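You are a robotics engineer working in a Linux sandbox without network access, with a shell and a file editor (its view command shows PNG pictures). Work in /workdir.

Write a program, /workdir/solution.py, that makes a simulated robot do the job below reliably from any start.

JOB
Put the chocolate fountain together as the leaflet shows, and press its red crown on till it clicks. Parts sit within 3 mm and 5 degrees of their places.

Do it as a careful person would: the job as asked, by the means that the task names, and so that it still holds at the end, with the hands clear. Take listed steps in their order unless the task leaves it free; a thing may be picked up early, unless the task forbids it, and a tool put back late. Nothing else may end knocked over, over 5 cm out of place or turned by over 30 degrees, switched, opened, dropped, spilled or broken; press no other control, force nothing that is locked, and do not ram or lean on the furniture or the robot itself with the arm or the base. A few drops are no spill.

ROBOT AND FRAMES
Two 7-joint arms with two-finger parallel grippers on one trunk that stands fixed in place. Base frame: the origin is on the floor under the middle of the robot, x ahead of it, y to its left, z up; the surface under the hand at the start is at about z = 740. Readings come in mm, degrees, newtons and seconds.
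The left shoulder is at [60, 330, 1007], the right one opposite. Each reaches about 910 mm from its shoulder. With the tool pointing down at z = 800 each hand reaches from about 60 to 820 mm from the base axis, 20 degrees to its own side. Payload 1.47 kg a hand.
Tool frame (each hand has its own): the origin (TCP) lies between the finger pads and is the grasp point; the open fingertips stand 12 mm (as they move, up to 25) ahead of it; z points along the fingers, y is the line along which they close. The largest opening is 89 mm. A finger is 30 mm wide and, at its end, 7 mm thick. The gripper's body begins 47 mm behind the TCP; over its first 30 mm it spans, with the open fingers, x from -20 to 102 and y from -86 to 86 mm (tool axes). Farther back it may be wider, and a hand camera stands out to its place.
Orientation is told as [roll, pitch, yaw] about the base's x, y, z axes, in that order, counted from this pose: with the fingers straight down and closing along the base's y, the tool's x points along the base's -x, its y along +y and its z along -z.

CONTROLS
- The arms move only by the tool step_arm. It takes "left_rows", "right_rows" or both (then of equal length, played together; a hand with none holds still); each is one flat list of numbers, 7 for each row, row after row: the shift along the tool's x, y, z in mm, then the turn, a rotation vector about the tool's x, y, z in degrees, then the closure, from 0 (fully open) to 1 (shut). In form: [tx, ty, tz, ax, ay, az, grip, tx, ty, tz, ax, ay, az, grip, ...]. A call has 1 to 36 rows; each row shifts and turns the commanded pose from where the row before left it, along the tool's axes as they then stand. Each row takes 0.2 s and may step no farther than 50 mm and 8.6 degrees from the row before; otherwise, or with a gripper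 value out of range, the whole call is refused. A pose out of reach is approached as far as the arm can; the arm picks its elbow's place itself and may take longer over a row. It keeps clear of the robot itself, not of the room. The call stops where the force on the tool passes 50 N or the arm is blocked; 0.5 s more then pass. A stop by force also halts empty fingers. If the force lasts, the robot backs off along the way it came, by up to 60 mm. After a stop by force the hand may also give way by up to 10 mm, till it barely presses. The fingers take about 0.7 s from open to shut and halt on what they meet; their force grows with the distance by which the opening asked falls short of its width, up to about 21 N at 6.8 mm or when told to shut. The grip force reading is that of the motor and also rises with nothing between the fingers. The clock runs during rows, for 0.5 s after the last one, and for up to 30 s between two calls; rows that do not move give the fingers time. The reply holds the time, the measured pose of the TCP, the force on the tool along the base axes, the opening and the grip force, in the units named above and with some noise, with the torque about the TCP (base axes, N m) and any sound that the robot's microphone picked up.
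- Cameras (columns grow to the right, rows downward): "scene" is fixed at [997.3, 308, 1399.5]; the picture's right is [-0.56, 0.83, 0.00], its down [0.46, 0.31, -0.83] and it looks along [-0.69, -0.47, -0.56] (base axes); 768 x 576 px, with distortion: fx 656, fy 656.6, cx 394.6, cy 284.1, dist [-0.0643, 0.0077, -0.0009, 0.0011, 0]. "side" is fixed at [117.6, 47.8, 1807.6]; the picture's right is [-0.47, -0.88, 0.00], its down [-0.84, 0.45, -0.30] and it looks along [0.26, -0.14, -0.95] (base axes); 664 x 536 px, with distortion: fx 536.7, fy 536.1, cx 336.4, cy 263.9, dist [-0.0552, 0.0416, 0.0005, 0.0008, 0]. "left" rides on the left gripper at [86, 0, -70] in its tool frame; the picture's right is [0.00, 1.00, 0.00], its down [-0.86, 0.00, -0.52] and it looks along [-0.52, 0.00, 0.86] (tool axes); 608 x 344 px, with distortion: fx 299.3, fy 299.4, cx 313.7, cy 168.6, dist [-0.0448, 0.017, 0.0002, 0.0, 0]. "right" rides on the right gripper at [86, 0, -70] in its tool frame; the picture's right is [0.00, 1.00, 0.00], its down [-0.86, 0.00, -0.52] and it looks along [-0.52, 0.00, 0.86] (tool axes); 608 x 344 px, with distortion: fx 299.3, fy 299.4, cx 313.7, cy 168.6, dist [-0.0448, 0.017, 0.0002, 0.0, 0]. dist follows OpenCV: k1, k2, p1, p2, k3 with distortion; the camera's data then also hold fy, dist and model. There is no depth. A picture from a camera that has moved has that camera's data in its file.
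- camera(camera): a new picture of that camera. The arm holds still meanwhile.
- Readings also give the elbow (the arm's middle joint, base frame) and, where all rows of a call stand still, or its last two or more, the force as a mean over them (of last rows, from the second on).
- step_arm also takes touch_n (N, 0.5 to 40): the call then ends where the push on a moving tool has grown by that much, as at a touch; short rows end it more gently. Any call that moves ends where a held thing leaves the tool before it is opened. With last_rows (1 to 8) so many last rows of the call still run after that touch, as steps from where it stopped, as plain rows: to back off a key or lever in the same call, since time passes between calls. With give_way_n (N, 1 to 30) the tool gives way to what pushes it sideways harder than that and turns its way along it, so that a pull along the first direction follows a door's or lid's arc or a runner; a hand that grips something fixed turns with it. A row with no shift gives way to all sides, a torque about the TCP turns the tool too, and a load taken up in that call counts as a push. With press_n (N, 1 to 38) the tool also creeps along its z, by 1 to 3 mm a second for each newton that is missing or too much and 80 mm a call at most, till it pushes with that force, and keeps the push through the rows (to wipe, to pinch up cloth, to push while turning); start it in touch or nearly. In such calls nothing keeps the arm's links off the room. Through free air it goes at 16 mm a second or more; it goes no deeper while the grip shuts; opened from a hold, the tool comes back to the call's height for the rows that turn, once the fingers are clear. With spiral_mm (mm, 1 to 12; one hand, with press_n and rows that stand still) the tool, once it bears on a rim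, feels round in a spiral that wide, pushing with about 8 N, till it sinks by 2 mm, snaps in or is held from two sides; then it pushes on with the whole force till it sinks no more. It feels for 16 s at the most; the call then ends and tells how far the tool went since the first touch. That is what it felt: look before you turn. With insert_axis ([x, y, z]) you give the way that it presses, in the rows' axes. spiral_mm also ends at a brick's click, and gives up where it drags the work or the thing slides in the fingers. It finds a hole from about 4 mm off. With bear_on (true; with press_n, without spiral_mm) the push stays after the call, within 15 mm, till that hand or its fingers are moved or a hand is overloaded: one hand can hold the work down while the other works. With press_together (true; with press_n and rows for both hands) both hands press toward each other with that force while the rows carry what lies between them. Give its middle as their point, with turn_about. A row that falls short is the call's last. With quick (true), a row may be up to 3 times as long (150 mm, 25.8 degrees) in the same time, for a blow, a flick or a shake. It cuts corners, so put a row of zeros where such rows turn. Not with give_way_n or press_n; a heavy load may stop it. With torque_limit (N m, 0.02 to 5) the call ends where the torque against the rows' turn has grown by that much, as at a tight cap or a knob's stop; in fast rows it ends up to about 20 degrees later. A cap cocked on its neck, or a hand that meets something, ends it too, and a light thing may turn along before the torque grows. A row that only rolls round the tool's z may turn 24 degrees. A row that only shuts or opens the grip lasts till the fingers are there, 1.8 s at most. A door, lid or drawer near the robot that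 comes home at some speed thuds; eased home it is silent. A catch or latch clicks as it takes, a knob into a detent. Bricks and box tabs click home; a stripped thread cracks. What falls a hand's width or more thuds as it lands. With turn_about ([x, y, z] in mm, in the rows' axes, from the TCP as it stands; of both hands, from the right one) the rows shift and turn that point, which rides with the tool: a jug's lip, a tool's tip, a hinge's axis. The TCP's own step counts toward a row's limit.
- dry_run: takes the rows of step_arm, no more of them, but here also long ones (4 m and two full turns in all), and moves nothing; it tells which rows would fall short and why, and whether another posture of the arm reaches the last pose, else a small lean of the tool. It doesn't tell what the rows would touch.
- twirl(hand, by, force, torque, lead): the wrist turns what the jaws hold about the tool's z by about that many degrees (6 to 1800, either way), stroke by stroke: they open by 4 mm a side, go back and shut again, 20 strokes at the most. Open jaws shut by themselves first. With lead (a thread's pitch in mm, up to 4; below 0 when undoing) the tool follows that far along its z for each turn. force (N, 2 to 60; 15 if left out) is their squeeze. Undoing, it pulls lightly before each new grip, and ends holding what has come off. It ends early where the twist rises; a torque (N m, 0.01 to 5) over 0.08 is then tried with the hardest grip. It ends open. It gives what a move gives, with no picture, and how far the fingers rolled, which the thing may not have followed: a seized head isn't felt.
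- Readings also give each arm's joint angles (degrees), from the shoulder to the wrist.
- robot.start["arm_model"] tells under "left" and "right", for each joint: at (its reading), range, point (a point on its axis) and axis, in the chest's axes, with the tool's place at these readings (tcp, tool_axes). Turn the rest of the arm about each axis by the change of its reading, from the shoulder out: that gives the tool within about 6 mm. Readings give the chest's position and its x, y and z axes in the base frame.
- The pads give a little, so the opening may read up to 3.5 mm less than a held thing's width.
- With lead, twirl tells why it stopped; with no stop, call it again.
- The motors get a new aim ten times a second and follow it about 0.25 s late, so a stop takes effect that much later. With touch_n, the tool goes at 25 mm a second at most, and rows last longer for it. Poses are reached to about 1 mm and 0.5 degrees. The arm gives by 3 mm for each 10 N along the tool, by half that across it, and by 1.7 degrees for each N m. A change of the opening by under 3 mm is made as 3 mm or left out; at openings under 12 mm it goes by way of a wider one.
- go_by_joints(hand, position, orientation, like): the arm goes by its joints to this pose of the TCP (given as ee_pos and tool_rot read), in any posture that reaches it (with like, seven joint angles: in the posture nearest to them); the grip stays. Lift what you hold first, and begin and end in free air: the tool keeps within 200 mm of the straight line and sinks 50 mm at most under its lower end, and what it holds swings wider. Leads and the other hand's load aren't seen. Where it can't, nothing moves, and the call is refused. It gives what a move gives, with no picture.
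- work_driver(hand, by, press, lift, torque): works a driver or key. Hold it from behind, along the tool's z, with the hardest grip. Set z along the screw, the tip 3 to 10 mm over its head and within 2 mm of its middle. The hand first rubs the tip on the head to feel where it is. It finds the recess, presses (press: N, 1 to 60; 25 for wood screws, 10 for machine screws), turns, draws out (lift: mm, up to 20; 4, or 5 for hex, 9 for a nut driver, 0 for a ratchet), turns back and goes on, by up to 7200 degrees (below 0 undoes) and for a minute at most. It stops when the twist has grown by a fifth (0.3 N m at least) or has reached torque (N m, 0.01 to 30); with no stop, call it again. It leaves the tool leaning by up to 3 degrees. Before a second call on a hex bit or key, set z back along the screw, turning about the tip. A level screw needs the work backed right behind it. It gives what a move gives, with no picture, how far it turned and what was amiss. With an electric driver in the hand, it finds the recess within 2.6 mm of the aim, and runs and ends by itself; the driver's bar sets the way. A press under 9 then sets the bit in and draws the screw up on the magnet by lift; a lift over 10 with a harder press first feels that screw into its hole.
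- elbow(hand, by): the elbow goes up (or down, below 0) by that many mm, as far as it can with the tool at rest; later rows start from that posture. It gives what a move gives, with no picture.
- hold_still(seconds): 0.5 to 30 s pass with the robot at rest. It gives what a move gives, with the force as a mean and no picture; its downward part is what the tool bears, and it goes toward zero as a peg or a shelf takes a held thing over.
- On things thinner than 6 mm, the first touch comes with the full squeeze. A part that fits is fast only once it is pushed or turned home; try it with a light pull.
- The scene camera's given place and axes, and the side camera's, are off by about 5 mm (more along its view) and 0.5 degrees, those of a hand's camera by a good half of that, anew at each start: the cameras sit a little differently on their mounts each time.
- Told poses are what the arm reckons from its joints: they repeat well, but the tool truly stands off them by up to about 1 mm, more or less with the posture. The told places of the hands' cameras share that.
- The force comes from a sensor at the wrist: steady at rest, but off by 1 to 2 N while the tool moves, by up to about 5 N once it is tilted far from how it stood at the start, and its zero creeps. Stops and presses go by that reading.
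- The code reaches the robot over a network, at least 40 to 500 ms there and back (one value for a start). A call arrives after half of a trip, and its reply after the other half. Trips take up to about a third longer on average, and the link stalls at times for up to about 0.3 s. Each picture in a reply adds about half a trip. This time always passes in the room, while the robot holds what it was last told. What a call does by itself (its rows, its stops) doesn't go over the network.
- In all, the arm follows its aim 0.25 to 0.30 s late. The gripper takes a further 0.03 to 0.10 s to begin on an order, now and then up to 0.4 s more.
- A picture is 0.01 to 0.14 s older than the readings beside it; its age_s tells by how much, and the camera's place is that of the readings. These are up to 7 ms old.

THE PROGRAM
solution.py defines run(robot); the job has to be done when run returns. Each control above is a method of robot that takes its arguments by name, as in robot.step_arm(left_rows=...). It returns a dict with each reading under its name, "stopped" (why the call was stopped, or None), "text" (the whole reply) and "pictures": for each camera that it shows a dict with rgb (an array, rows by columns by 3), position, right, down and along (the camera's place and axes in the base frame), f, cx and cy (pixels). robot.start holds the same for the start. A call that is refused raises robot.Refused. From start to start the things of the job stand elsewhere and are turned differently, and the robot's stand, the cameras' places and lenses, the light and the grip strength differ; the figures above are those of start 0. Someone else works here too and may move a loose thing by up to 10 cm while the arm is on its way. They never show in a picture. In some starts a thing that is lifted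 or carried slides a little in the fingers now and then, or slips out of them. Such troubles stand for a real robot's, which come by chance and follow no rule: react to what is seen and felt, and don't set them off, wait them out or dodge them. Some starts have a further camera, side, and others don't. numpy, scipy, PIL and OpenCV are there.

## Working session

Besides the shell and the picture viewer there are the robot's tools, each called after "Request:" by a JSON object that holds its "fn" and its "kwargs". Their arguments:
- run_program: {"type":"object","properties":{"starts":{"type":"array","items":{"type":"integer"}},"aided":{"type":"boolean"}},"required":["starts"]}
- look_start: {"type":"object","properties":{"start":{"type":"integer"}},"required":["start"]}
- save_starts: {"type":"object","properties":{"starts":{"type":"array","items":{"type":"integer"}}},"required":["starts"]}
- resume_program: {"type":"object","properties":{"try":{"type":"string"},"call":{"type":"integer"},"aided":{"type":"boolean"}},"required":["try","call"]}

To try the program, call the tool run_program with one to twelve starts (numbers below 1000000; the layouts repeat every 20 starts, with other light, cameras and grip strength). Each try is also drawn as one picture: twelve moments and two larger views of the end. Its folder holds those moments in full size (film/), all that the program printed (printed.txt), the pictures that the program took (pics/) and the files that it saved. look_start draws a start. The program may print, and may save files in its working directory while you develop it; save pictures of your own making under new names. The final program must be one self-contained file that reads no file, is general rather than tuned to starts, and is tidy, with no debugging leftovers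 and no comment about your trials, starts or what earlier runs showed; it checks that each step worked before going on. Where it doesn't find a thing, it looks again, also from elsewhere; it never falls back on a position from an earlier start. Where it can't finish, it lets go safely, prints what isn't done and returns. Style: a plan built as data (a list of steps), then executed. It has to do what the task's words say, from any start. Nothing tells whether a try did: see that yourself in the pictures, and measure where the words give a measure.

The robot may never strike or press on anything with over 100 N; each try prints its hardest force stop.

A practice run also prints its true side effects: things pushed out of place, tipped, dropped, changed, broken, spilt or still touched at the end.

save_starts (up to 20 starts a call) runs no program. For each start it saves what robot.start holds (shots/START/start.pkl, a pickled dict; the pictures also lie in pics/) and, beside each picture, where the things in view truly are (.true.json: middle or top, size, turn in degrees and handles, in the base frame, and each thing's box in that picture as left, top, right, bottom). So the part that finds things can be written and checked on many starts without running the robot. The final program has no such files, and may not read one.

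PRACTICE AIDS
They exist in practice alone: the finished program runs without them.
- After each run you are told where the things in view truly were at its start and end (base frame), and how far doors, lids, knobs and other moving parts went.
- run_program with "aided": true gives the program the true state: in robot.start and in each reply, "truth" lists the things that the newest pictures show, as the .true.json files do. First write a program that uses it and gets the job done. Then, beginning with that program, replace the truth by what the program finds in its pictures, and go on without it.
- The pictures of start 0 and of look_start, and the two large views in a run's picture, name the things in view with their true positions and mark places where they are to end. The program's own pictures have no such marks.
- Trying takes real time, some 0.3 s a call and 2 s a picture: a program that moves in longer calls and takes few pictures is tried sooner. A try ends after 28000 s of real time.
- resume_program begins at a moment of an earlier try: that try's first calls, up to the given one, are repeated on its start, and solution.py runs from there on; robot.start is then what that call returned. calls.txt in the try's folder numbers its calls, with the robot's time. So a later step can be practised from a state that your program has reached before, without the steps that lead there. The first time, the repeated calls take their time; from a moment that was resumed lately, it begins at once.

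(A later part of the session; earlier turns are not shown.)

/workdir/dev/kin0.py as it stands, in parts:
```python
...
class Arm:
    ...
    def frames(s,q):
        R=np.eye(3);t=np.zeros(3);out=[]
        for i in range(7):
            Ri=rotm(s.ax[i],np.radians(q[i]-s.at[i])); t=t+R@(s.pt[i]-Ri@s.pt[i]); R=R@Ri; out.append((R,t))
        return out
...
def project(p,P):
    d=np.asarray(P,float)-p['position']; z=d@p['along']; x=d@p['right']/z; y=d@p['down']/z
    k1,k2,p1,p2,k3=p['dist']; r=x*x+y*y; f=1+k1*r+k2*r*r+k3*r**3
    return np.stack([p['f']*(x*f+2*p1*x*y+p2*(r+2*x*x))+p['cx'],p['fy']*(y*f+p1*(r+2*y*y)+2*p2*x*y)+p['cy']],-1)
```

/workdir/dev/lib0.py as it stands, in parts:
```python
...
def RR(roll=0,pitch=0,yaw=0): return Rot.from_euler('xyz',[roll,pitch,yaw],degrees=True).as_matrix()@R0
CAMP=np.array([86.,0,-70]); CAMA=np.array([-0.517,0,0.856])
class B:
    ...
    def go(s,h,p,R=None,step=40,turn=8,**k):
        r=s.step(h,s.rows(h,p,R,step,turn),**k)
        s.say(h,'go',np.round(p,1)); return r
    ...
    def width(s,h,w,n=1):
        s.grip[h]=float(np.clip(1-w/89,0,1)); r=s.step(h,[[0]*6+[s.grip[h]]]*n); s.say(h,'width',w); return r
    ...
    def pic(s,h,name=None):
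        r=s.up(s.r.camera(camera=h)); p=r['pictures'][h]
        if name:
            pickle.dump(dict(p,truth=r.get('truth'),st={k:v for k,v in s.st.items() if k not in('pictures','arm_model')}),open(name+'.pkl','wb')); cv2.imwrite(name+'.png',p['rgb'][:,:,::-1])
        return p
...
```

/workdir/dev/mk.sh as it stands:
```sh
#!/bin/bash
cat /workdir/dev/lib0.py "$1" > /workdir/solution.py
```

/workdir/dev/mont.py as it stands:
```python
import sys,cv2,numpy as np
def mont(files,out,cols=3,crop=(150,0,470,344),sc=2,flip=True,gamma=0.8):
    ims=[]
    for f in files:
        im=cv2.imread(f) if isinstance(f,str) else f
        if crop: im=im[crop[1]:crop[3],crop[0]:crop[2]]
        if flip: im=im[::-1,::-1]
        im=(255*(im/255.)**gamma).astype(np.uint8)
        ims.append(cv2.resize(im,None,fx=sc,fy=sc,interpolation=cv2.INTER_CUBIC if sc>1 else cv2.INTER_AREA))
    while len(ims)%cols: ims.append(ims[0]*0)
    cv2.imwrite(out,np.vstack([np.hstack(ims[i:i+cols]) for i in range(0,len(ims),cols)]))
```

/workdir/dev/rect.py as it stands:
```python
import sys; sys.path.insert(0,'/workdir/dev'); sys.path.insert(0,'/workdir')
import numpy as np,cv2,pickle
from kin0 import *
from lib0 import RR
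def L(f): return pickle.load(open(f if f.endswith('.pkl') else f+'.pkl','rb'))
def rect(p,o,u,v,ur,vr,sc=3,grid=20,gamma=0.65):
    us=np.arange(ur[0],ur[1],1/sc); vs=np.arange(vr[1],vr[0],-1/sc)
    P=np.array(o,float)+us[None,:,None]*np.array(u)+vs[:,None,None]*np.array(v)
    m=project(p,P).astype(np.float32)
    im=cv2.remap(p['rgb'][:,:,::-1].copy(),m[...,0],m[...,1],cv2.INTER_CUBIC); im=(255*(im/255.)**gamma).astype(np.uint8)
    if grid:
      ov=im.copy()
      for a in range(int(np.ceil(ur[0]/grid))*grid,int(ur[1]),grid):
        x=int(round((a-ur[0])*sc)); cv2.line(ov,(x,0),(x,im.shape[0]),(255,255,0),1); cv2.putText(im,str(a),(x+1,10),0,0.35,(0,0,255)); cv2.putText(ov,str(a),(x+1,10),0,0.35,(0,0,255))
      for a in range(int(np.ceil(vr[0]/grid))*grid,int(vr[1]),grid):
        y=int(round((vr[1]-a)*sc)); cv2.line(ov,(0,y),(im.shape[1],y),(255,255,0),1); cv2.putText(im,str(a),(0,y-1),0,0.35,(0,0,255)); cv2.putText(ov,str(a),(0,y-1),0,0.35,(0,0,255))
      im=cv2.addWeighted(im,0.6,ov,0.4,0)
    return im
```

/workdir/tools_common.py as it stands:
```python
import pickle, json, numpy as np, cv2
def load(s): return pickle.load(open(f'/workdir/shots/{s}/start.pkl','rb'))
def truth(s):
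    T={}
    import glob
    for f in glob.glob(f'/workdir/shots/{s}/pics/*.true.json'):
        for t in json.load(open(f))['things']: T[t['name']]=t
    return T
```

View /tmp/a.png

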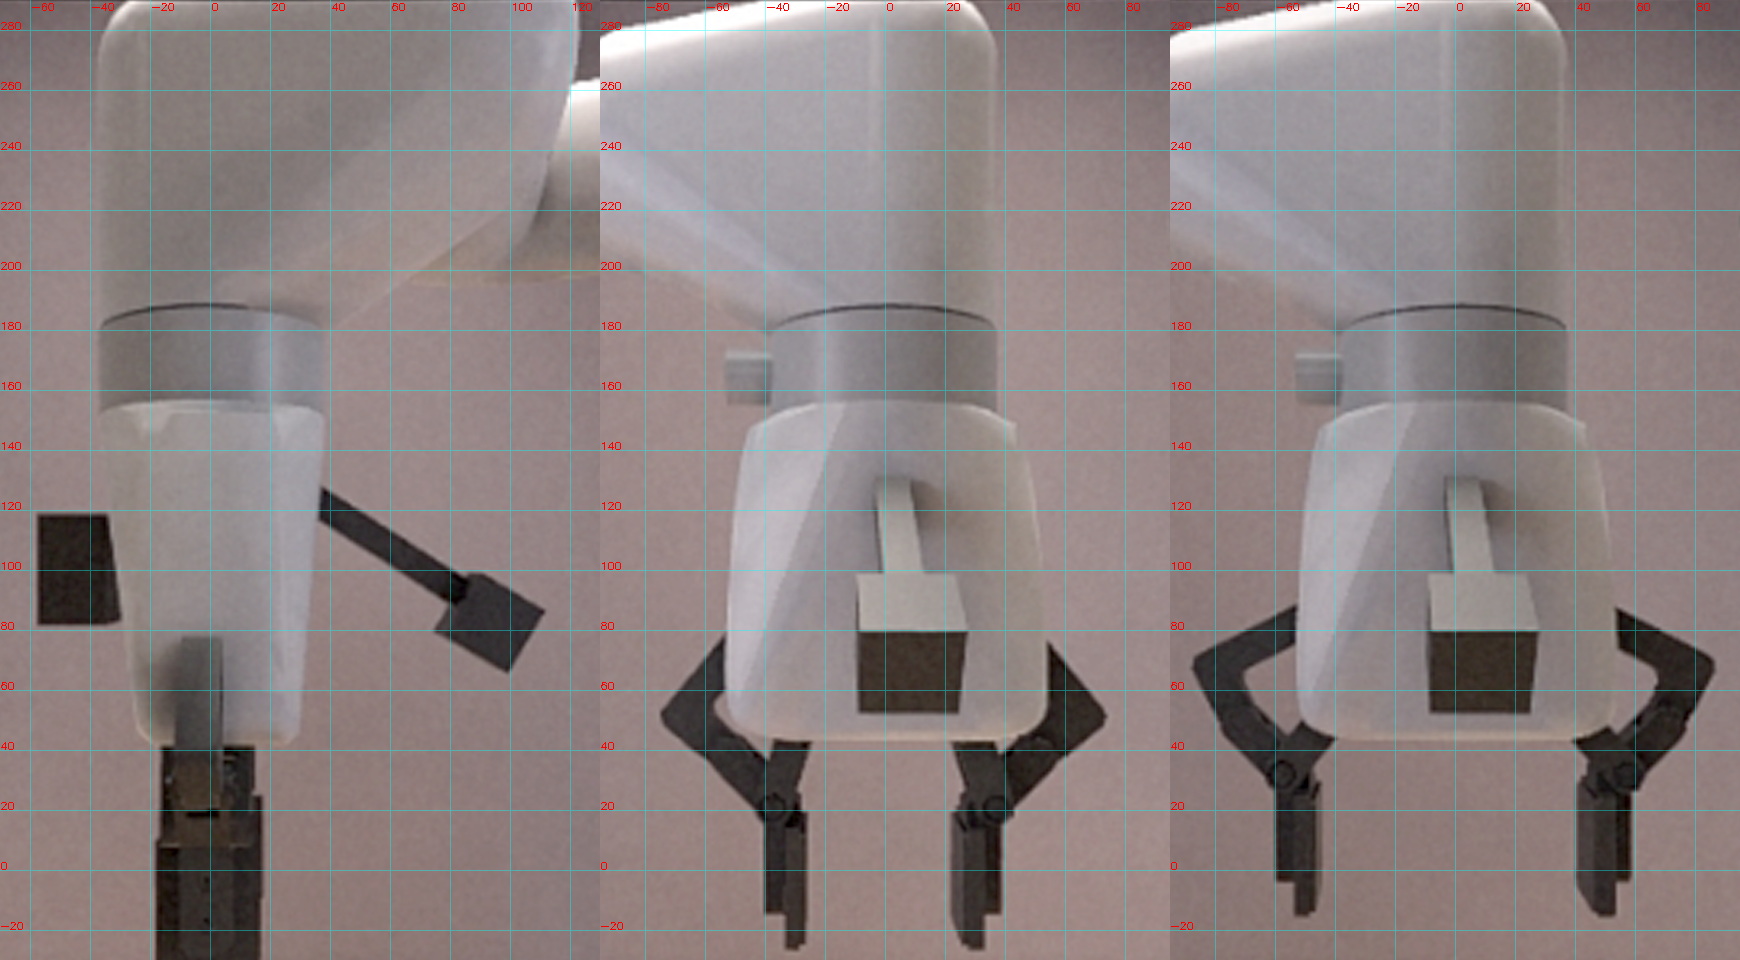

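View /tmp/b.png

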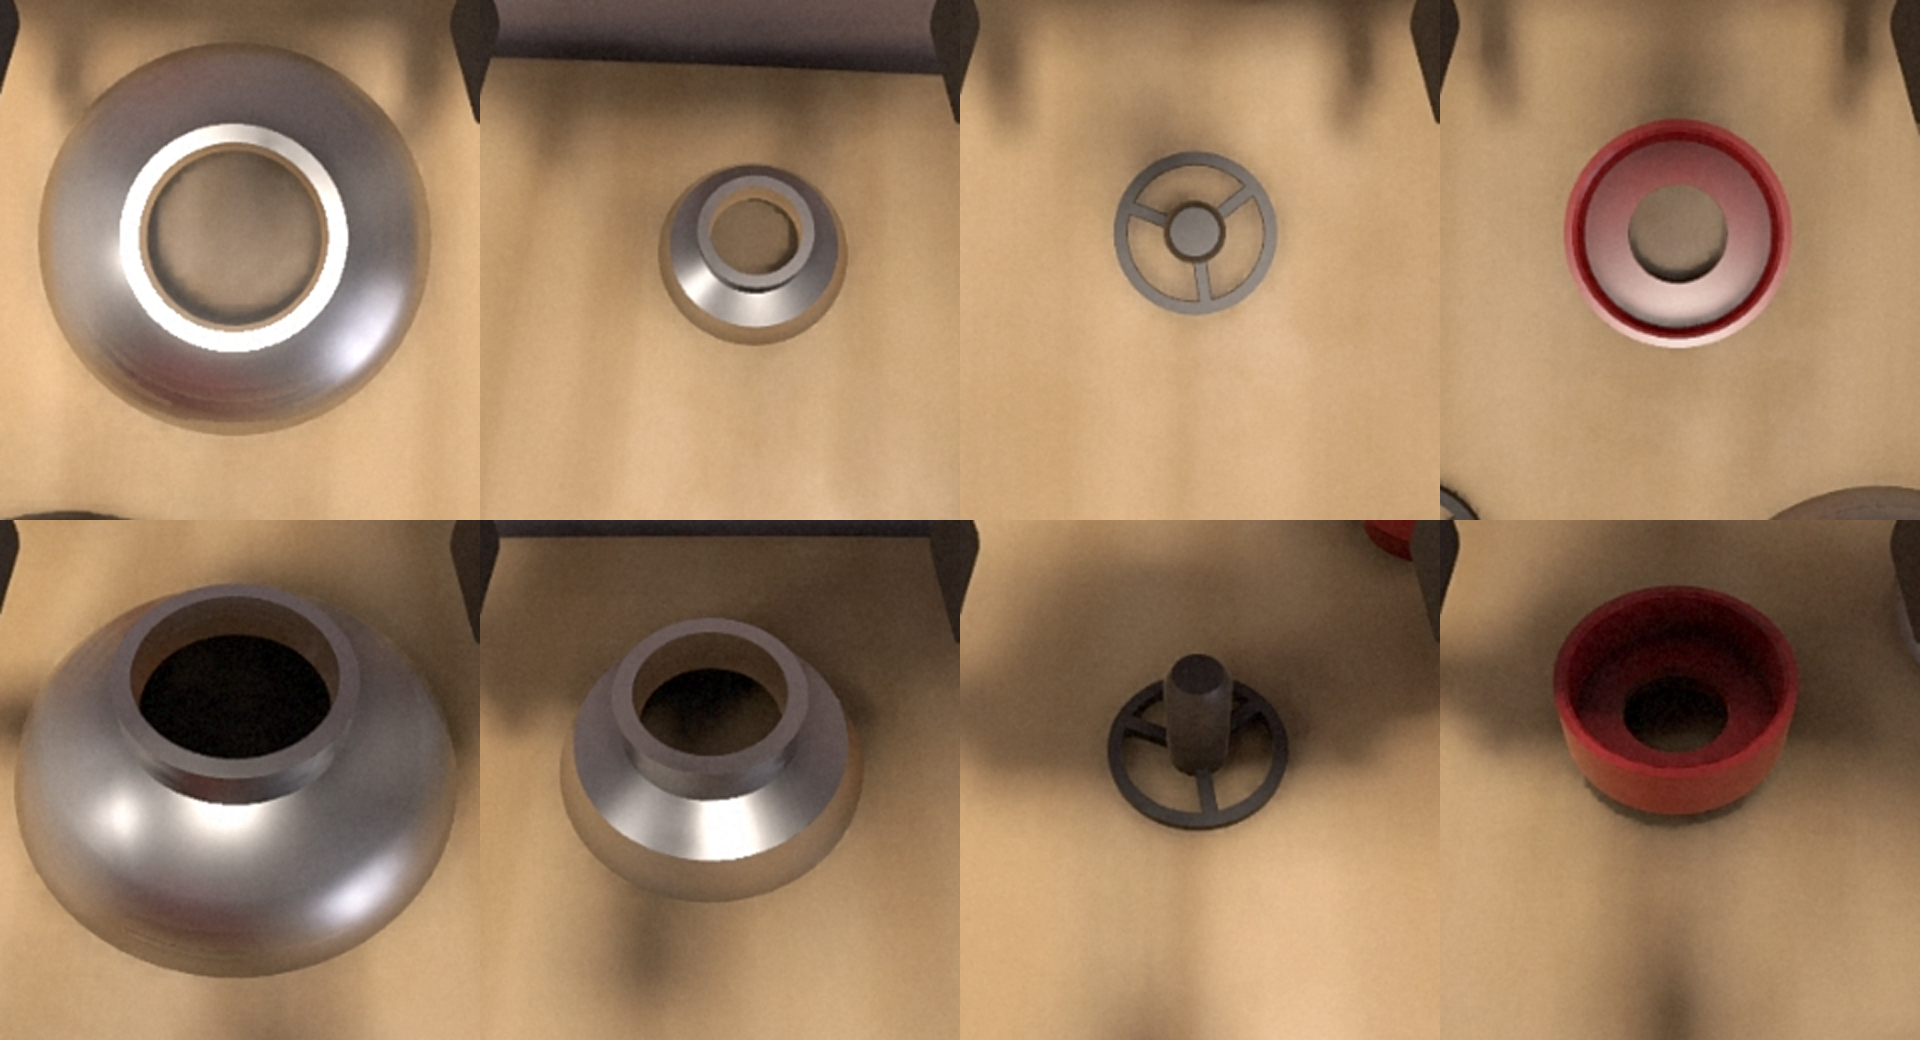

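```bash
cd /workdir; cat > dev/e4.py <<'E'
def run(robot):
    b=B(robot)
    T={t['name']:t for t in robot.start['truth']}
    def top(n): t=T[n]; return np.array([*t['centre'][:2],t['foot_top_z'][1]])
    def show(h,o,n,zt,w,mid,sg,dist):
        p=top(n); k=n.replace('fountain','').replace(' ','')
        R=RR(0,0,-90)
        b.width(h,min(89,w+25))
        b.go(h,[p[0],p[1],1020],R); b.go(h,[p[0],p[1],zt+30],R); b.go(h,[p[0],p[1],zt],R,step=10)
        b.width(h,0,2); b.go(h,[p[0],p[1],zt+30],R,step=10); b.go(h,[p[0],p[1],1060],R)
        c=np.array([450,sg*(dist-200)*-1.,1000+mid])
        b.go(h,c,R); b.pic(o,k+'_side'); b.pic(h,k+'_own')
        R2=Rot.from_euler('x',sg*55,degrees=True).as_matrix()@R
        c2=np.array([450,sg*40.,1000])-R2[:,2]*(zt-740)
        b.go(h,c2,R2); b.pic(o,k+'_under')
        b.go(h,c,R)
        b.go(h,[p[0],p[1],1060],R); b.go(h,[p[0],p[1],zt+25],R); b.go(h,[p[0],p[1],zt],R,step=10); b.width(h,min(89,w+25),2); b.go(h,[p[0],p[1],1060],R)
    R=RR(0,-59,-90)
    b.go('left',[430,150,1080],RR())
    b.gj('left',np.array([450,200,1000])-R@CAMP,R,like=[-1.9,-20.6,7.8,126.7,63.7,77.8,78.2])
    b.gj('right',[450,-200,1050],RR(0,0,-90),like=[42,-7,-14,119,-2,68,-61])
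    show('right','left','large fountain tier',785,56,25,1,220)
    show('right','left','auger guide',777,15,20,1,200)
    show('right','left','fountain crown',774,56,20,1,200)
    show('right','left','middle fountain tier',783,50,25,1,220)
    show('right','left','small fountain tier',781,45,25,1,200)
    b.gj('left',[400,250,1080],RR(0,0,-90),like=[-28.3,-30.1,25.0,123.3,12.3,84.5,82.4])
    b.go('right',[450,-200,1050],RR(0,0,-90))
    R=RR(0,-59,90)
    b.gj('right',np.array([450,-200,1000])-R@CAMP,R)
    show('left','right','fountain basin',772,24,20,-1,240)
    show('left','right','fountain auger',889,24,65,-1,220)
    show('left','right','fountain tower',894,33,75,-1,220)
E
dev/mk.sh dev/e4.py
```

```text
(no output)
```

Request:
{"fn": "run_program", "kwargs": {"starts": [0], "aided": true}}

```text
start 0: the program ran to its end; ended at 236 s after 150 calls; force stops 0; side effects: pressed on lounge walls with the arm or base; picture: runs/005_start0/film.png
truly, at the start (base frame, mm): fountain base middle [365.0, -89.0, 789.0], turned -93.0 degrees; fountain basin middle [281.0, 154.0, 758.0], turned 74.0 degrees; fountain auger middle [594.0, 72.0, 827.0], turned -89.0 degrees; fountain tower middle [518.0, -37.0, 820.0], turned 116.0 degrees; large fountain tier middle [315.0, -249.0, 757.0], turned -88.0 degrees; middle fountain tier middle [256.0, -432.0, 755.0], turned 87.0 degrees; small fountain tier middle [492.0, -500.0, 754.0], turned -2.0 degrees; auger guide middle [455.0, -288.0, 756.0], turned -21.0 degrees; fountain crown middle [375.0, -384.0, 755.0], turned -86.0 degrees; drying peg middle [594.0, 72.0, 752.0], turned -89.0 degrees; fountain leaflet middle [701.0, -231.0, 873.0], turned -83.0 degrees
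truly, at the end (base frame, mm): fountain base middle [365.0, -89.0, 789.0], turned -93.0 degrees; fountain basin middle [282.0, 155.0, 758.0], turned 74.0 degrees; fountain auger middle [593.0, 71.0, 827.0], turned -82.0 degrees; fountain tower middle [517.0, 6.0, 820.0], turned 126.0 degrees; large fountain tier middle [312.0, -250.0, 757.0], turned -90.0 degrees; middle fountain tier middle [251.0, -432.0, 755.0], turned 88.0 degrees; small fountain tier middle [492.0, -500.0, 754.0], turned -2.0 degrees; auger guide middle [458.0, -288.0, 756.0], turned -15.0 degrees; fountain crown middle [375.0, -384.0, 755.0], turned -85.0 degrees; drying peg middle [593.0, 72.0, 752.0], turned -89.0 degrees; fountain leaflet middle [701.0, -231.0, 873.0], turned -83.0 degrees
one []
130 left go [594.  72. 889.] -> [594.0, 72.0, 889.1] [-0.2, -0.1, -89.9] F [-0.4, -0.9, 0.8] T [0.11, 0.03, 0.01] w 23.2 21.1 stop None []
131 left width 49 -> [593.9, 72.4, 888.8] [-0.2, -0.1, -89.9] F [-0.1, -0.7, -0.6] T [0.12, -0.02, 0.01] w 49.0 0.0 stop None []
132 left go [ 594.   72. 1060.] -> [593.7, 71.3, 1059.7] [0.0, 0.2, -89.9] F [-0.3, -0.8, -0.6] T [0.11, -0.05, 0.01] w 49.0 0.1 stop None []
133 left width 58 -> [593.2, 71.1, 1059.2] [0.0, 0.2, -89.9] F [-0.1, -0.7, -0.5] T [0.1, -0.01, 0.01] w 58.1 0.0 stop None []
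134 left go [ 518.  -37. 1020.] -> [518.2, -36.9, 1020.3] [0.3, 0.1, -89.9] F [0.0, -0.9, -0.2] T [0.12, 0.0, 0.0] w 58.1 0.0 stop None []
135 left go [518. -37. 924.] -> [517.6, -37.2, 924.2] [-0.3, -0.1, -90.1] F [-0.3, -0.5, -0.3] T [0.06, -0.05, 0.02] w 58.1 0.1 stop None []
136 left go [518. -37. 894.] -> [517.8, -36.5, 893.7] [0.1, 0.1, -90.0] F [-0.2, -0.8, -0.3] T [0.12, -0.05, 0.02] w 58.1 0.1 stop None []
137 left width 0 -> [517.8, -36.4, 893.8] [0.0, 0.1, -90.0] F [0.0, -0.6, -0.5] T [0.08, 0.0, 0.01] w 33.4 20.7 stop None []
138 left go [518. -37. 924.] -> [518.0, -36.9, 924.3] [0.1, 0.1, -90.0] F [-0.1, -0.9, -2.6] T [0.13, -0.02, 0.0] w 33.4 21.2 stop None []
139 left go [ 518.  -37. 1060.] -> [517.9, -36.7, 1060.1] [0.2, -0.2, -90.0] F [-0.3, -1.0, -2.4] T [0.14, -0.06, 0.0] w 33.4 21.3 stop None []
140 left go [ 450.   20. 1075.] -> [450.5, 20.4, 1074.8] [-0.2, -0.2, -90.1] F [-0.4, -1.3, -2.3] T [0.18, -0.07, 0.0] w 33.4 21.1 stop None []
143 left go [ 450.    86.1 1088.3] -> [450.1, 85.7, 1088.8] [0.1, -54.6, -90.1] F [-0.4, 2.0, -3.9] T [-0.33, -0.04, 0.05] w 32.3 21.1 stop None []
145 left go [ 450.   20. 1075.] -> [450.3, 20.3, 1075.6] [0.1, -0.6, -90.0] F [-0.3, -0.7, -2.5] T [0.06, -0.04, 0.01] w 32.3 21.0 stop None []
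146 left go [ 518.  -37. 1060.] -> [518.0, -37.0, 1059.5] [0.0, 0.3, -90.1] F [-0.3, -0.9, -2.0] T [0.05, -0.06, -0.01] w 32.3 20.5 stop None []
147 left go [518. -37. 919.] -> [516.5, -37.0, 918.2] [-0.1, 0.3, -90.1] F [-0.5, -0.9, -2.5] T [0.09, -0.06, 0.0] w 32.3 20.7 stop None []
148 left go [518. -37. 894.] -> [518.4, -36.9, 896.6] [0.2, -0.2, -89.6] F [-0.2, -1.2, 1.6] T [0.05, 0.03, 0.0] w 32.3 21.1 stop None []
149 left width 58 -> [518.5, -36.9, 894.5] [0.2, -0.3, -89.6] F [-0.1, -0.7, -0.5] T [0.1, -0.02, 0.0] w 58.1 0.1 stop None []
150 left go [ 518.  -37. 1060.] -> [518.7, -36.8, 1059.5] [-0.1, 0.1, -90.0] F [-0.2, -0.8, -0.9] T [0.12, -0.06, 0.0] w 58.1 0.1 stop None []
```

```bash
cd /workdir; grep -A1 "width 0\|stopped in" runs/005_start0/printed.txt | cut -c1-190 | grep -v '^--';  python3 -c "
import sys; sys.path.insert(0,'dev')
from mont import *
d='runs/005_start0/'
N=('largetier','middletier','smalltier','augerguide','crown','basin','auger','tower')
mont([d+f'{n}_under.png' for n in N],'/tmp/b.png',cols=4,crop=(185,30,445,320),sc=1.8,gamma=0.6)
mont([d+f'{n}_side.png' for n in N],'/tmp/a.png',cols=4,crop=(185,30,445,320),sc=1.8,gamma=0.6)
"
```

```text
8 right width 0 -> [315.3, -249.0, 785.6] [0.3, 0.1, -89.8] F [0.3, 0.0, -0.3] T [0.01, 0.04, 0.0] w 53.6 20.6 stop None []
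9 right go [ 315. -249.  815.] -> [314.7, -248.9, 814.8] [0.3, 0.1, -89.8] F [0.2, 0.3, -1.1] T [-0.04, 0.04, 0.0] w 53.6 19.9 stop None []
11 right go [ 450.  -20. 1025.] -> [318.3, -245.5, 1059.0] [-0.1, -0.3, -90.3] F [0.2, -0.1, 0.0] T [0.01, 0.03, 0.0] w 25.5 2.9 stop stopped in row 1 (right hand): the held thing left the t
14 right go [ 450.     3.1 1025.8] -> [450.9, 3.1, 1025.4] [0.5, 54.9, -89.8] F [0.5, -0.4, -0.4] T [0.09, 0.04, 0.07] w 0.0 16.7 stop None []
26 right width 0 -> [455.6, -287.9, 777.5] [-0.3, 0.0, -90.1] F [0.5, 0.2, 2.4] T [0.0, 0.14, 0.0] w 15.6 21.2 stop None []
27 right go [ 455. -288.  807.] -> [454.0, -288.2, 806.7] [0.5, -0.1, -90.0] F [-0.1, 0.0, 0.0] T [0.0, -0.01, 0.0] w 15.6 21.1 stop None []
41 right go [ 375. -384. 1020.] -> [383.8, -365.3, 1020.1] [-0.5, -0.8, -89.0] F [-0.2, 0.2, -0.4] T [-0.01, -0.03, -0.01] w 80.9 0.1 stop stopped in row 4 (right hand): the arm was blocked 
42 right go [ 375. -384.  804.] -> [375.3, -384.7, 804.4] [-0.2, 0.1, -90.1] F [-0.1, 0.0, -0.6] T [-0.01, -0.01, -0.01] w 80.9 0.0 stop None []
44 right width 0 -> [374.6, -383.9, 773.5] [0.1, -0.3, -90.0] F [0.0, 0.2, 0.0] T [-0.02, 0.0, 0.0] w 55.5 21.2 stop None []
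45 right go [ 375. -384.  804.] -> [375.5, -383.3, 804.4] [0.0, 0.1, -90.0] F [0.2, 0.0, -0.5] T [0.01, 0.02, -0.01] w 55.5 21.1 stop None []
59 right go [ 256. -432. 1020.] -> [347.5, -395.2, 1050.9] [-0.1, 0.0, -89.9] F [0.2, 0.4, -0.3] T [-0.05, 0.04, -0.01] w 74.5 0.1 stop stopped in row 3 (right hand): the arm was blocked; th
60 right go [ 256. -432.  813.] -> [343.8, -395.3, 1040.4] [-0.4, 0.0, -89.7] F [0.5, 0.3, -0.1] T [-0.04, 0.07, -0.01] w 74.5 0.2 stop stopped in row 2 (right hand): the arm was blocked (fo
61 right go [ 256. -432.  783.] -> [255.7, -431.3, 783.4] [-0.4, 0.0, -89.8] F [0.1, 0.4, -0.1] T [-0.05, 0.01, -0.01] w 74.5 0.0 stop None []
62 right width 0 -> [255.7, -431.8, 783.5] [-0.4, 0.0, -90.2] F [0.0, 0.2, -0.2] T [-0.04, -0.01, -0.01] w 47.9 20.8 stop None []
63 right go [ 256. -432.  813.] -> [255.6, -432.1, 812.8] [0.3, -0.2, -90.1] F [0.3, 0.1, -0.4] T [-0.01, 0.05, -0.01] w 47.9 0.1 stop None []
64 right go [ 256. -432. 1060.] -> [255.8, -432.9, 821.8] [0.3, -0.2, -89.9] F [0.2, 0.5, 0.2] T [-0.06, 0.02, -0.01] w 0.0 12.0 stop stopped in row 1 (right hand): the held thing left the t
65 right go [ 450.  -20. 1025.] -> [450.3, -20.2, 1025.5] [0.2, -0.2, -89.9] F [0.4, 0.0, 0.2] T [0.0, 0.05, 0.0] w 0.0 12.2 stop None []
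71 right go [ 256. -432. 1060.] -> [330.0, -274.0, 1046.1] [0.1, 0.0, -90.0] F [0.3, 0.3, 0.1] T [-0.03, 0.04, -0.01] w 0.0 11.6 stop stopped in row 9 (right hand): the arm was blocked; the 
72 right go [ 256. -432.  808.] -> [328.5, -279.0, 1037.3] [-0.2, -0.5, -89.7] F [-0.1, 0.5, 0.0] T [-0.06, -0.01, 0.0] w 0.0 12.5 stop stopped in row 2 (right hand): the arm was blocked (fo
73 right go [ 256. -432.  783.] -> [318.4, -300.8, 1000.1] [-0.4, -1.0, -89.5] F [0.2, 0.4, -0.5] T [-0.05, 0.03, -0.01] w 0.0 12.5 stop stopped in row 7 (right hand): the arm was blocked (f
74 right width 75 -> [318.3, -300.8, 1000.0] [-0.5, -1.0, -89.5] F [0.3, 0.3, -0.6] T [-0.04, 0.05, -0.01] w 75.2 0.1 stop None []
75 right go [ 256. -432. 1060.] -> [282.0, -375.7, 1032.5] [-0.3, -0.5, -89.9] F [0.0, 0.7, -0.2] T [-0.09, 0.01, -0.01] w 75.2 0.0 stop stopped in row 4 (right hand): the arm was blocked; t
76 right width 70 -> [282.1, -375.7, 1032.5] [-0.3, -0.5, -89.9] F [0.2, 0.5, -0.3] T [-0.07, 0.04, -0.01] w 70.3 0.1 stop None []
78 right go [ 492. -500.  811.] -> [491.5, -502.2, 840.8] [-0.4, -0.4, -90.1] F [0.3, 0.1, -0.6] T [-0.01, 0.04, -0.01] w 70.3 0.1 stop stopped in row 6 (right hand): the arm was blocked; th
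79 right go [ 492. -500.  781.] -> [492.5, -500.6, 833.6] [-0.3, -1.0, -89.5] F [0.0, 0.1, -0.5] T [0.0, 0.0, -0.01] w 70.3 0.0 stop stopped in row 3 (right hand): the arm was blocked; the c
80 right width 0 -> [492.5, -500.4, 833.7] [-0.3, -1.0, -89.5] F [0.2, 0.5, -0.4] T [-0.08, 0.03, -0.01] w 0.0 14.9 stop None []
81 right go [ 492. -500.  811.] -> [494.3, -497.5, 814.1] [0.4, -0.5, -89.8] F [0.3, 0.6, -0.5] T [-0.09, 0.04, -0.01] w 0.0 15.7 stop None []
90 right go [ 492. -500.  806.] -> [491.1, -498.9, 816.4] [-0.6, 0.1, -89.7] F [0.0, 0.5, -0.4] T [-0.06, -0.01, 0.0] w 0.0 14.9 stop stopped in row 7 (right hand): the arm was blocked (fore
91 right go [ 492. -500.  781.] -> [494.1, -499.3, 811.9] [-0.4, -0.8, -89.2] F [0.3, 0.3, 0.2] T [-0.03, 0.05, -0.02] w 0.0 15.4 stop stopped in row 3 (right hand): the arm was blocked (for
92 right width 70 -> [494.1, -499.1, 812.0] [-0.4, -0.8, -89.2] F [0.4, 0.4, -0.2] T [-0.05, 0.07, -0.01] w 69.5 0.1 stop None []
101 left width 0 -> [281.0, 152.8, 771.9] [0.0, -0.1, -89.8] F [0.1, -0.6, -0.3] T [0.05, -0.13, 0.01] w 25.1 21.4 stop None []
102 left go [281. 154. 802.] -> [280.7, 154.6, 802.3] [0.2, -0.1, -90.3] F [-0.2, -0.6, -1.9] T [0.1, -0.03, 0.01] w 25.1 20.3 stop None []
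119 left width 0 -> [594.9, 72.0, 888.7] [-0.2, 0.2, -89.8] F [-0.1, -0.7, -0.3] T [0.08, -0.03, 0.02] w 23.6 20.8 stop None []
120 left go [594.  72. 919.] -> [593.3, 72.2, 919.4] [0.2, -0.3, -90.3] F [-0.2, -0.9, -0.7] T [0.13, -0.04, 0.01] w 23.6 20.9 stop None []
137 left width 0 -> [517.8, -36.4, 893.8] [0.0, 0.1, -90.0] F [0.0, -0.6, -0.5] T [0.08, 0.0, 0.01] w 33.4 20.7 stop None []
138 left go [518. -37. 924.] -> [518.0, -36.9, 924.3] [0.1, 0.1, -90.0] F [-0.1, -0.9, -2.6] T [0.13, -0.02, 0.0] w 33.4 21.2 stop None []
```

View /tmp/a.png

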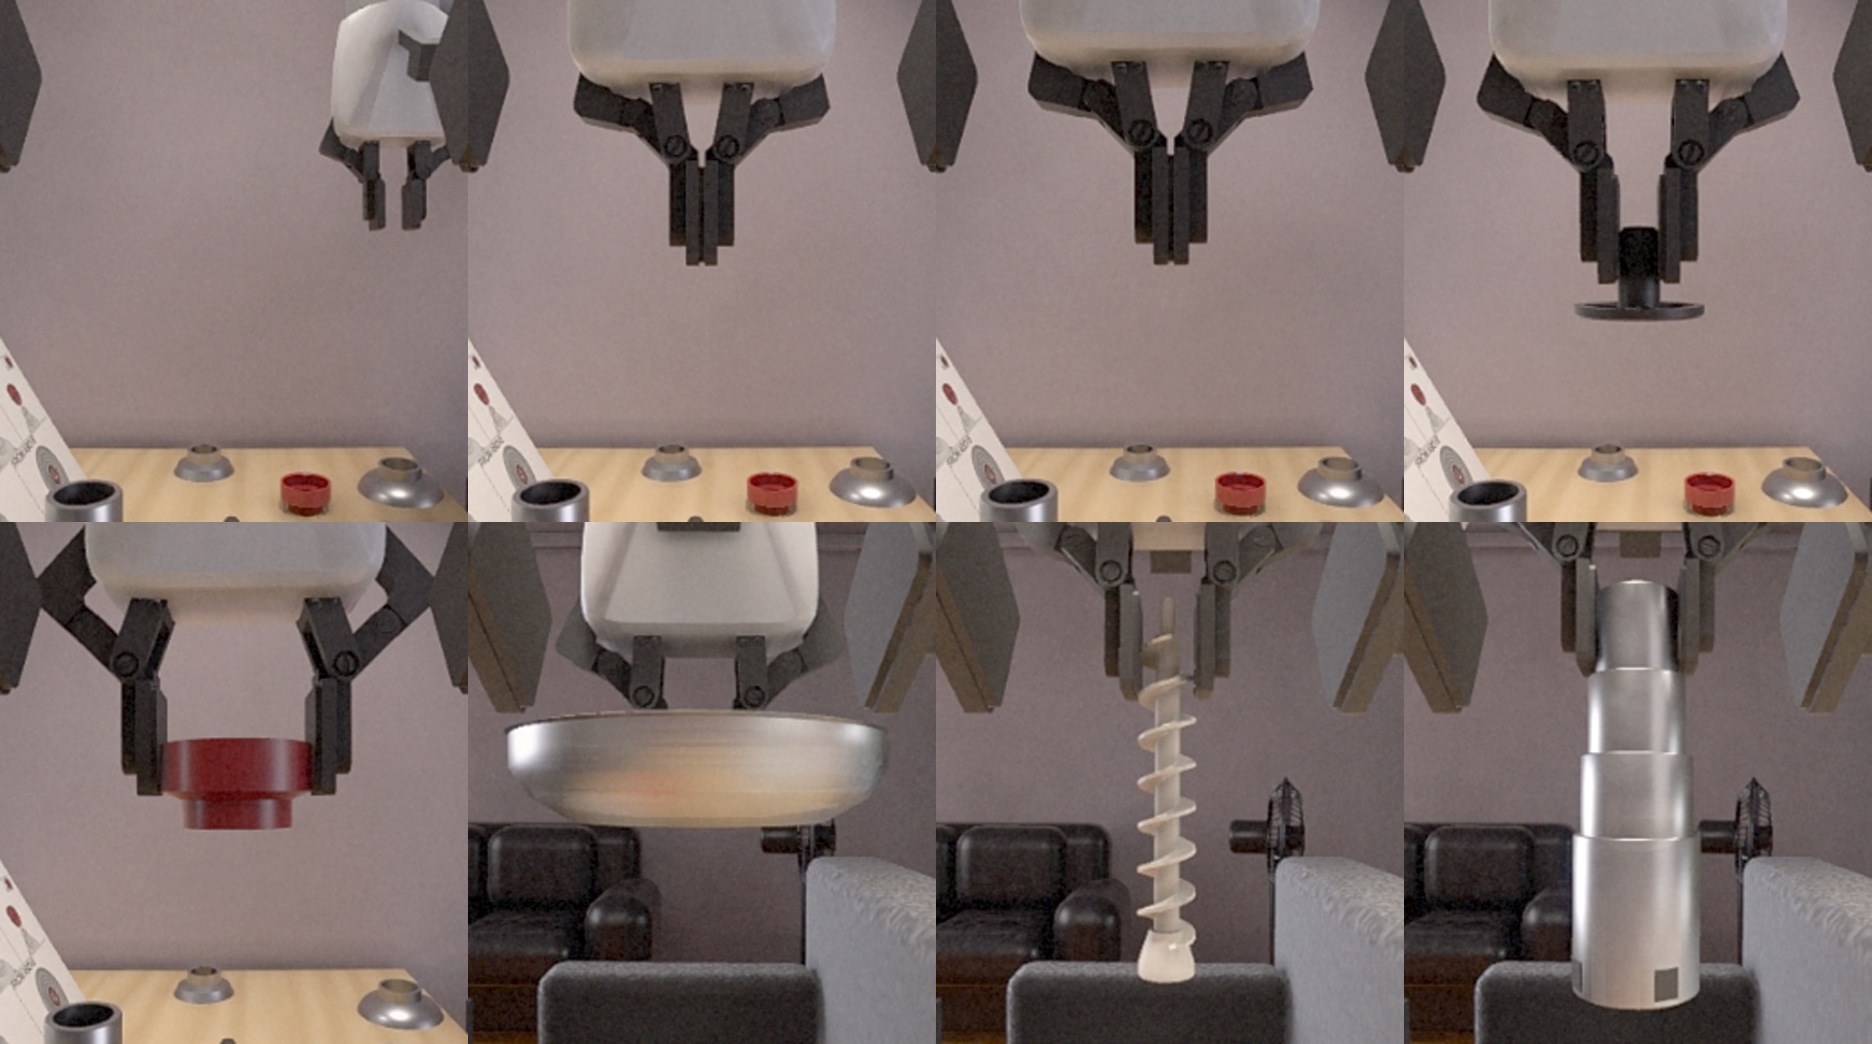

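View /tmp/b.png

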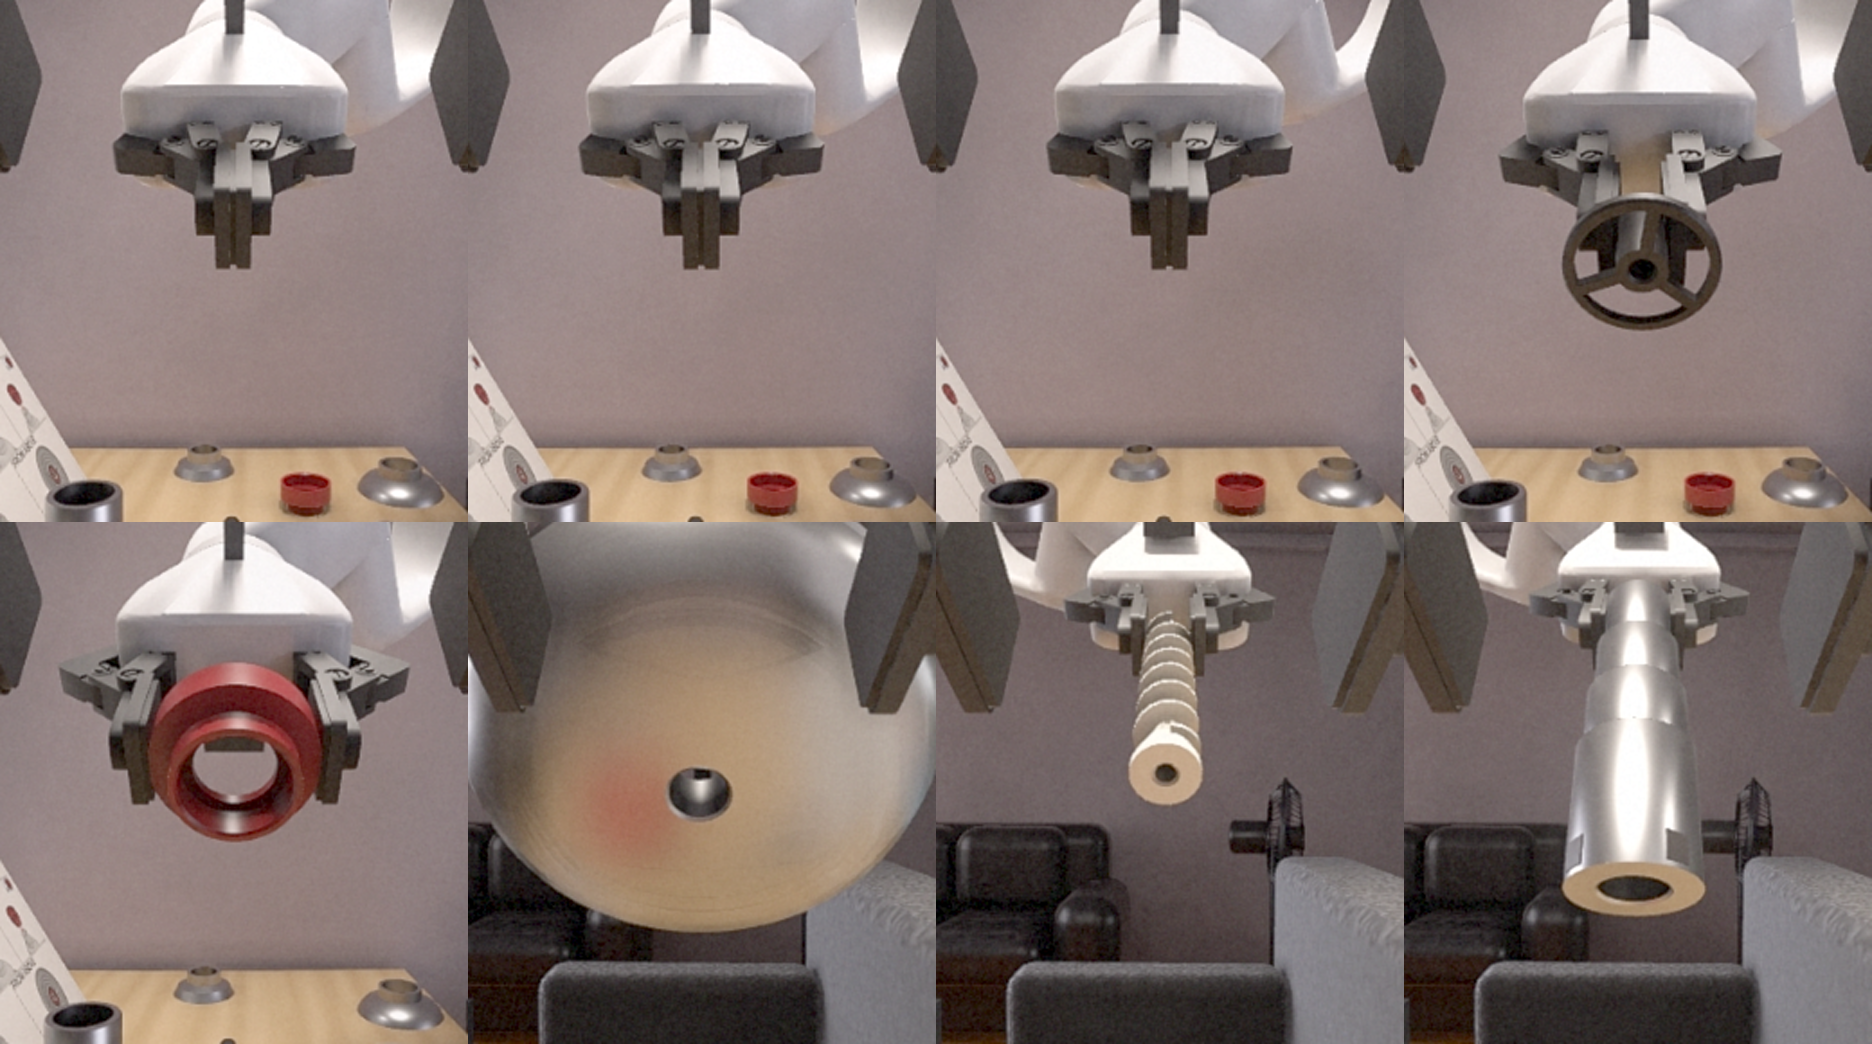

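```bash
cd /workdir; python3 -c "
import sys; sys.path.insert(0,'dev')
from rect import *
d='runs/005_start0/'
ims=[]
def side(n,h,z0,ur,vr,sc):
    p=L(d+n+'_side'); o=np.array(p['st'][h+'_ee_pos']); o[2]-=z0
    return rect(p,o,[1,0,0],[0,0,1],ur,vr,sc,10)
a=side('tower','left',153.8,(-32,32),(-10,170),6); b=side('auger','left',138.7,(-20,20),(-10,170),6)
c=side('basin','left',31.9,(-90,90),(-10,50),6)
e=side('crown','right',33.5,(-45,45),(-10,50),6); f=side('augerguide','right',37.5,(-45,45),(-10,50),6)
p=L('runs/003_start7/base_low'); g=rect(p,[424,-12,740],[0,1,0],[0,0,1],(-45,45),(50,110),6,10)
p=L('runs/003_start7/basin_low'); h=rect(p,[372,227,740],[0,1,0],[0,0,1],(-45,45),(-20,40),6,10)
cv2.imwrite('/tmp/a.png',np.hstack([a,b,np.vstack([c,np.hstack([e,f]),np.hstack([g,h])])]))
"
```

```text
(no output)
```

View /tmp/a.png

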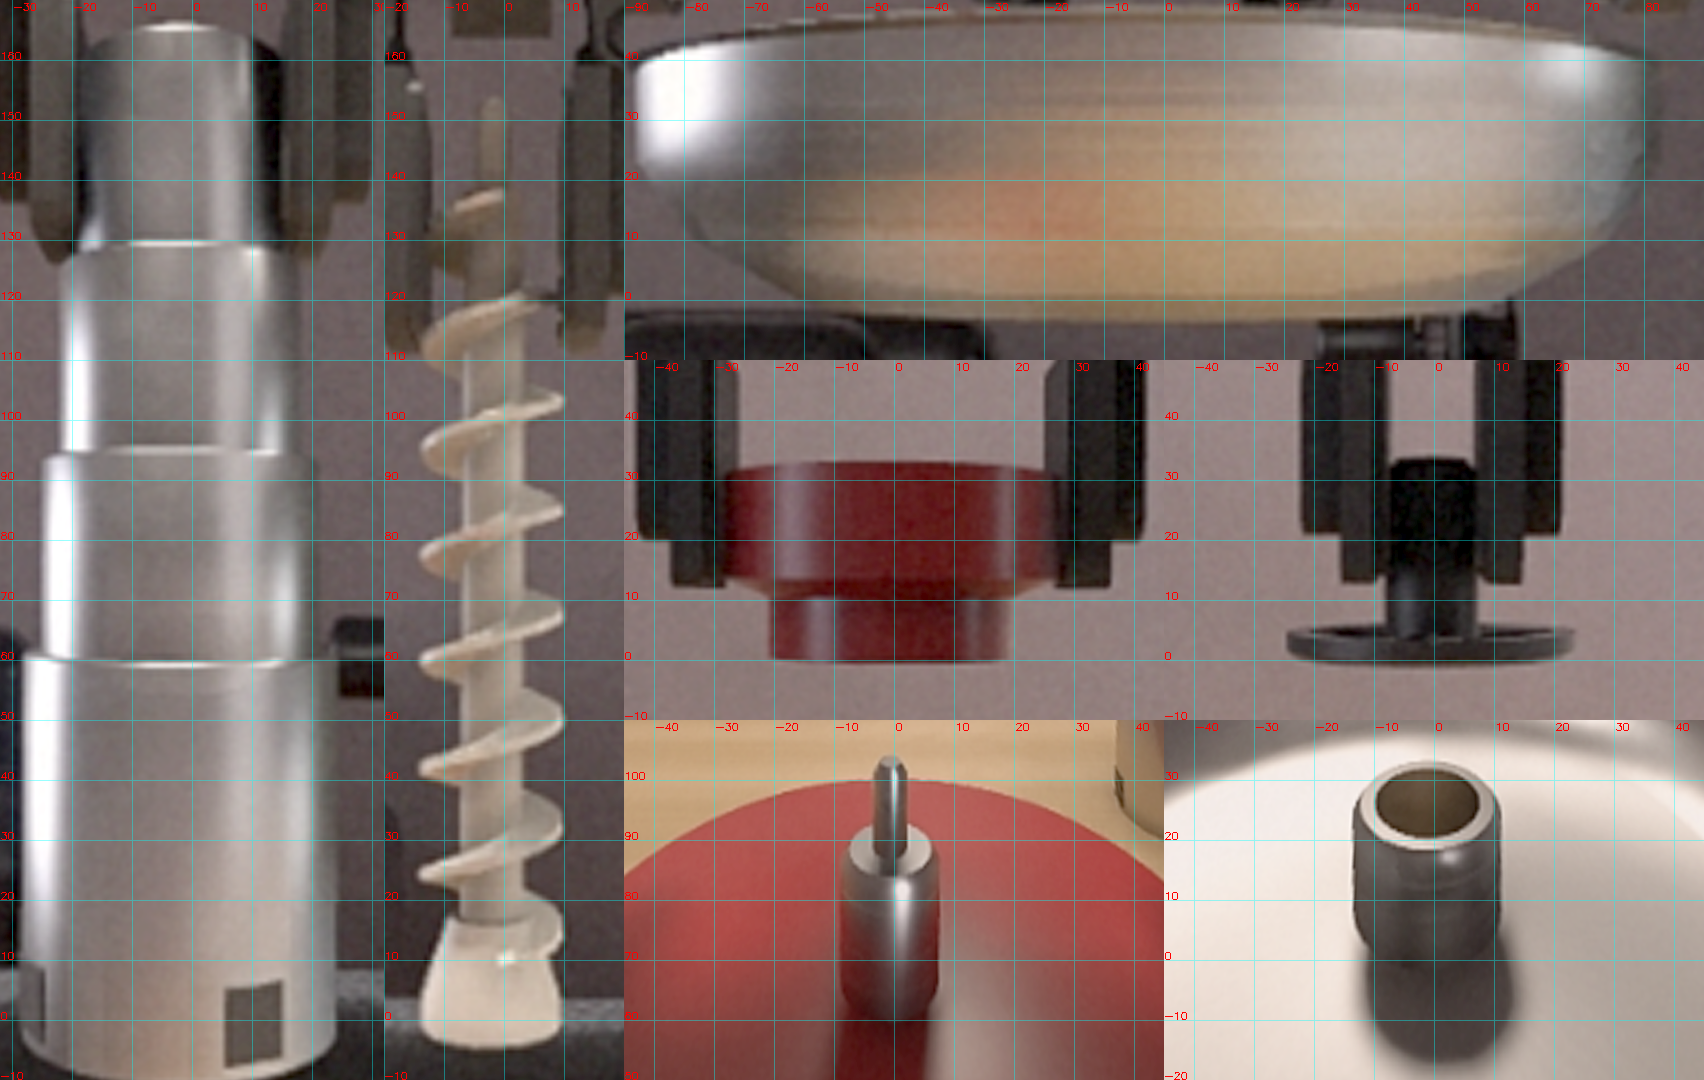

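```bash
cd /workdir; cat > dev/armov.py <<'E'
import sys; sys.path.insert(0,'/workdir/dev')
from rect import *
from tools_common import *
# link index (0..6), point in the upright arm from the shoulder, radius
S=[(0,(0,-5,0),52),(0,(0,45,0),50),
(1,(0,90,0),52),(1,(0,90,60),50),(1,(0,80,120),50),(1,(0,30,140),50),(1,(0,0,170),48),
(2,(10,0,225),48),(2,(52,0,293),48),(2,(52,-40,293),48),
(3,(52,-85,293),46),(3,(25,-85,345),46),(3,(-5,-70,395),46),(3,(-25,-20,420),46),(3,(-25,0,460),42),
(4,(-25,0,510),40),(4,(-25,35,560),38),(4,(-25,65,600),36),(4,(-25,65,635),42),
(5,(-25,0,635),45),(5,(-62,0,635),45),(5,(-101,0,630),40),(5,(-101,0,680),40)]
def spheres(a,q,S=S):
    F0=a.frames(np.zeros(7)); F=a.frames(q); out=[]
    for l,p,r in S:
        w=a.pt[0]+np.array(p,float); w=F0[l][0].T@(w-F0[l][1]); out.append([*(F[l][0]@w+F[l][1]),r])
    return np.array(out)
def draw(p,sp,sc=1.3,S=S):
    im=cv2.resize(p['rgb'][:,:,::-1],None,fx=sc,fy=sc,interpolation=cv2.INTER_CUBIC)
    C=[(0,0,255),(0,200,0),(255,0,0),(0,200,200),(255,0,255),(255,200,0)]
    for i,s in enumerate(sp):
        z=(s[:3]-p['position'])@p['along']
        if z<100: continue
        u=project(p,s[:3])*sc
        if abs(u).max()<3000: cv2.circle(im,tuple(int(x) for x in u),int(s[3]*p['f']/z*sc),C[S[i%len(S)][0]],1,cv2.LINE_AA)
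    return im
def startov(s,c,S=S):
    d=load(s); sp=np.vstack([spheres(Arm(d,h),d[h+'_joint angles'],S) for h in('left','right')]); return cv2.resize(draw(d['pictures'][c],sp,S=S),(900,700))
if __name__=='__main__':
    cv2.imwrite('/tmp/a.png',np.vstack([np.hstack([startov(14,'scene'),startov(15,'scene')]),np.hstack([startov(7,'side'),startov(2,'side')])]))
E
python3 dev/armov.py
```

```text
(no output)
```

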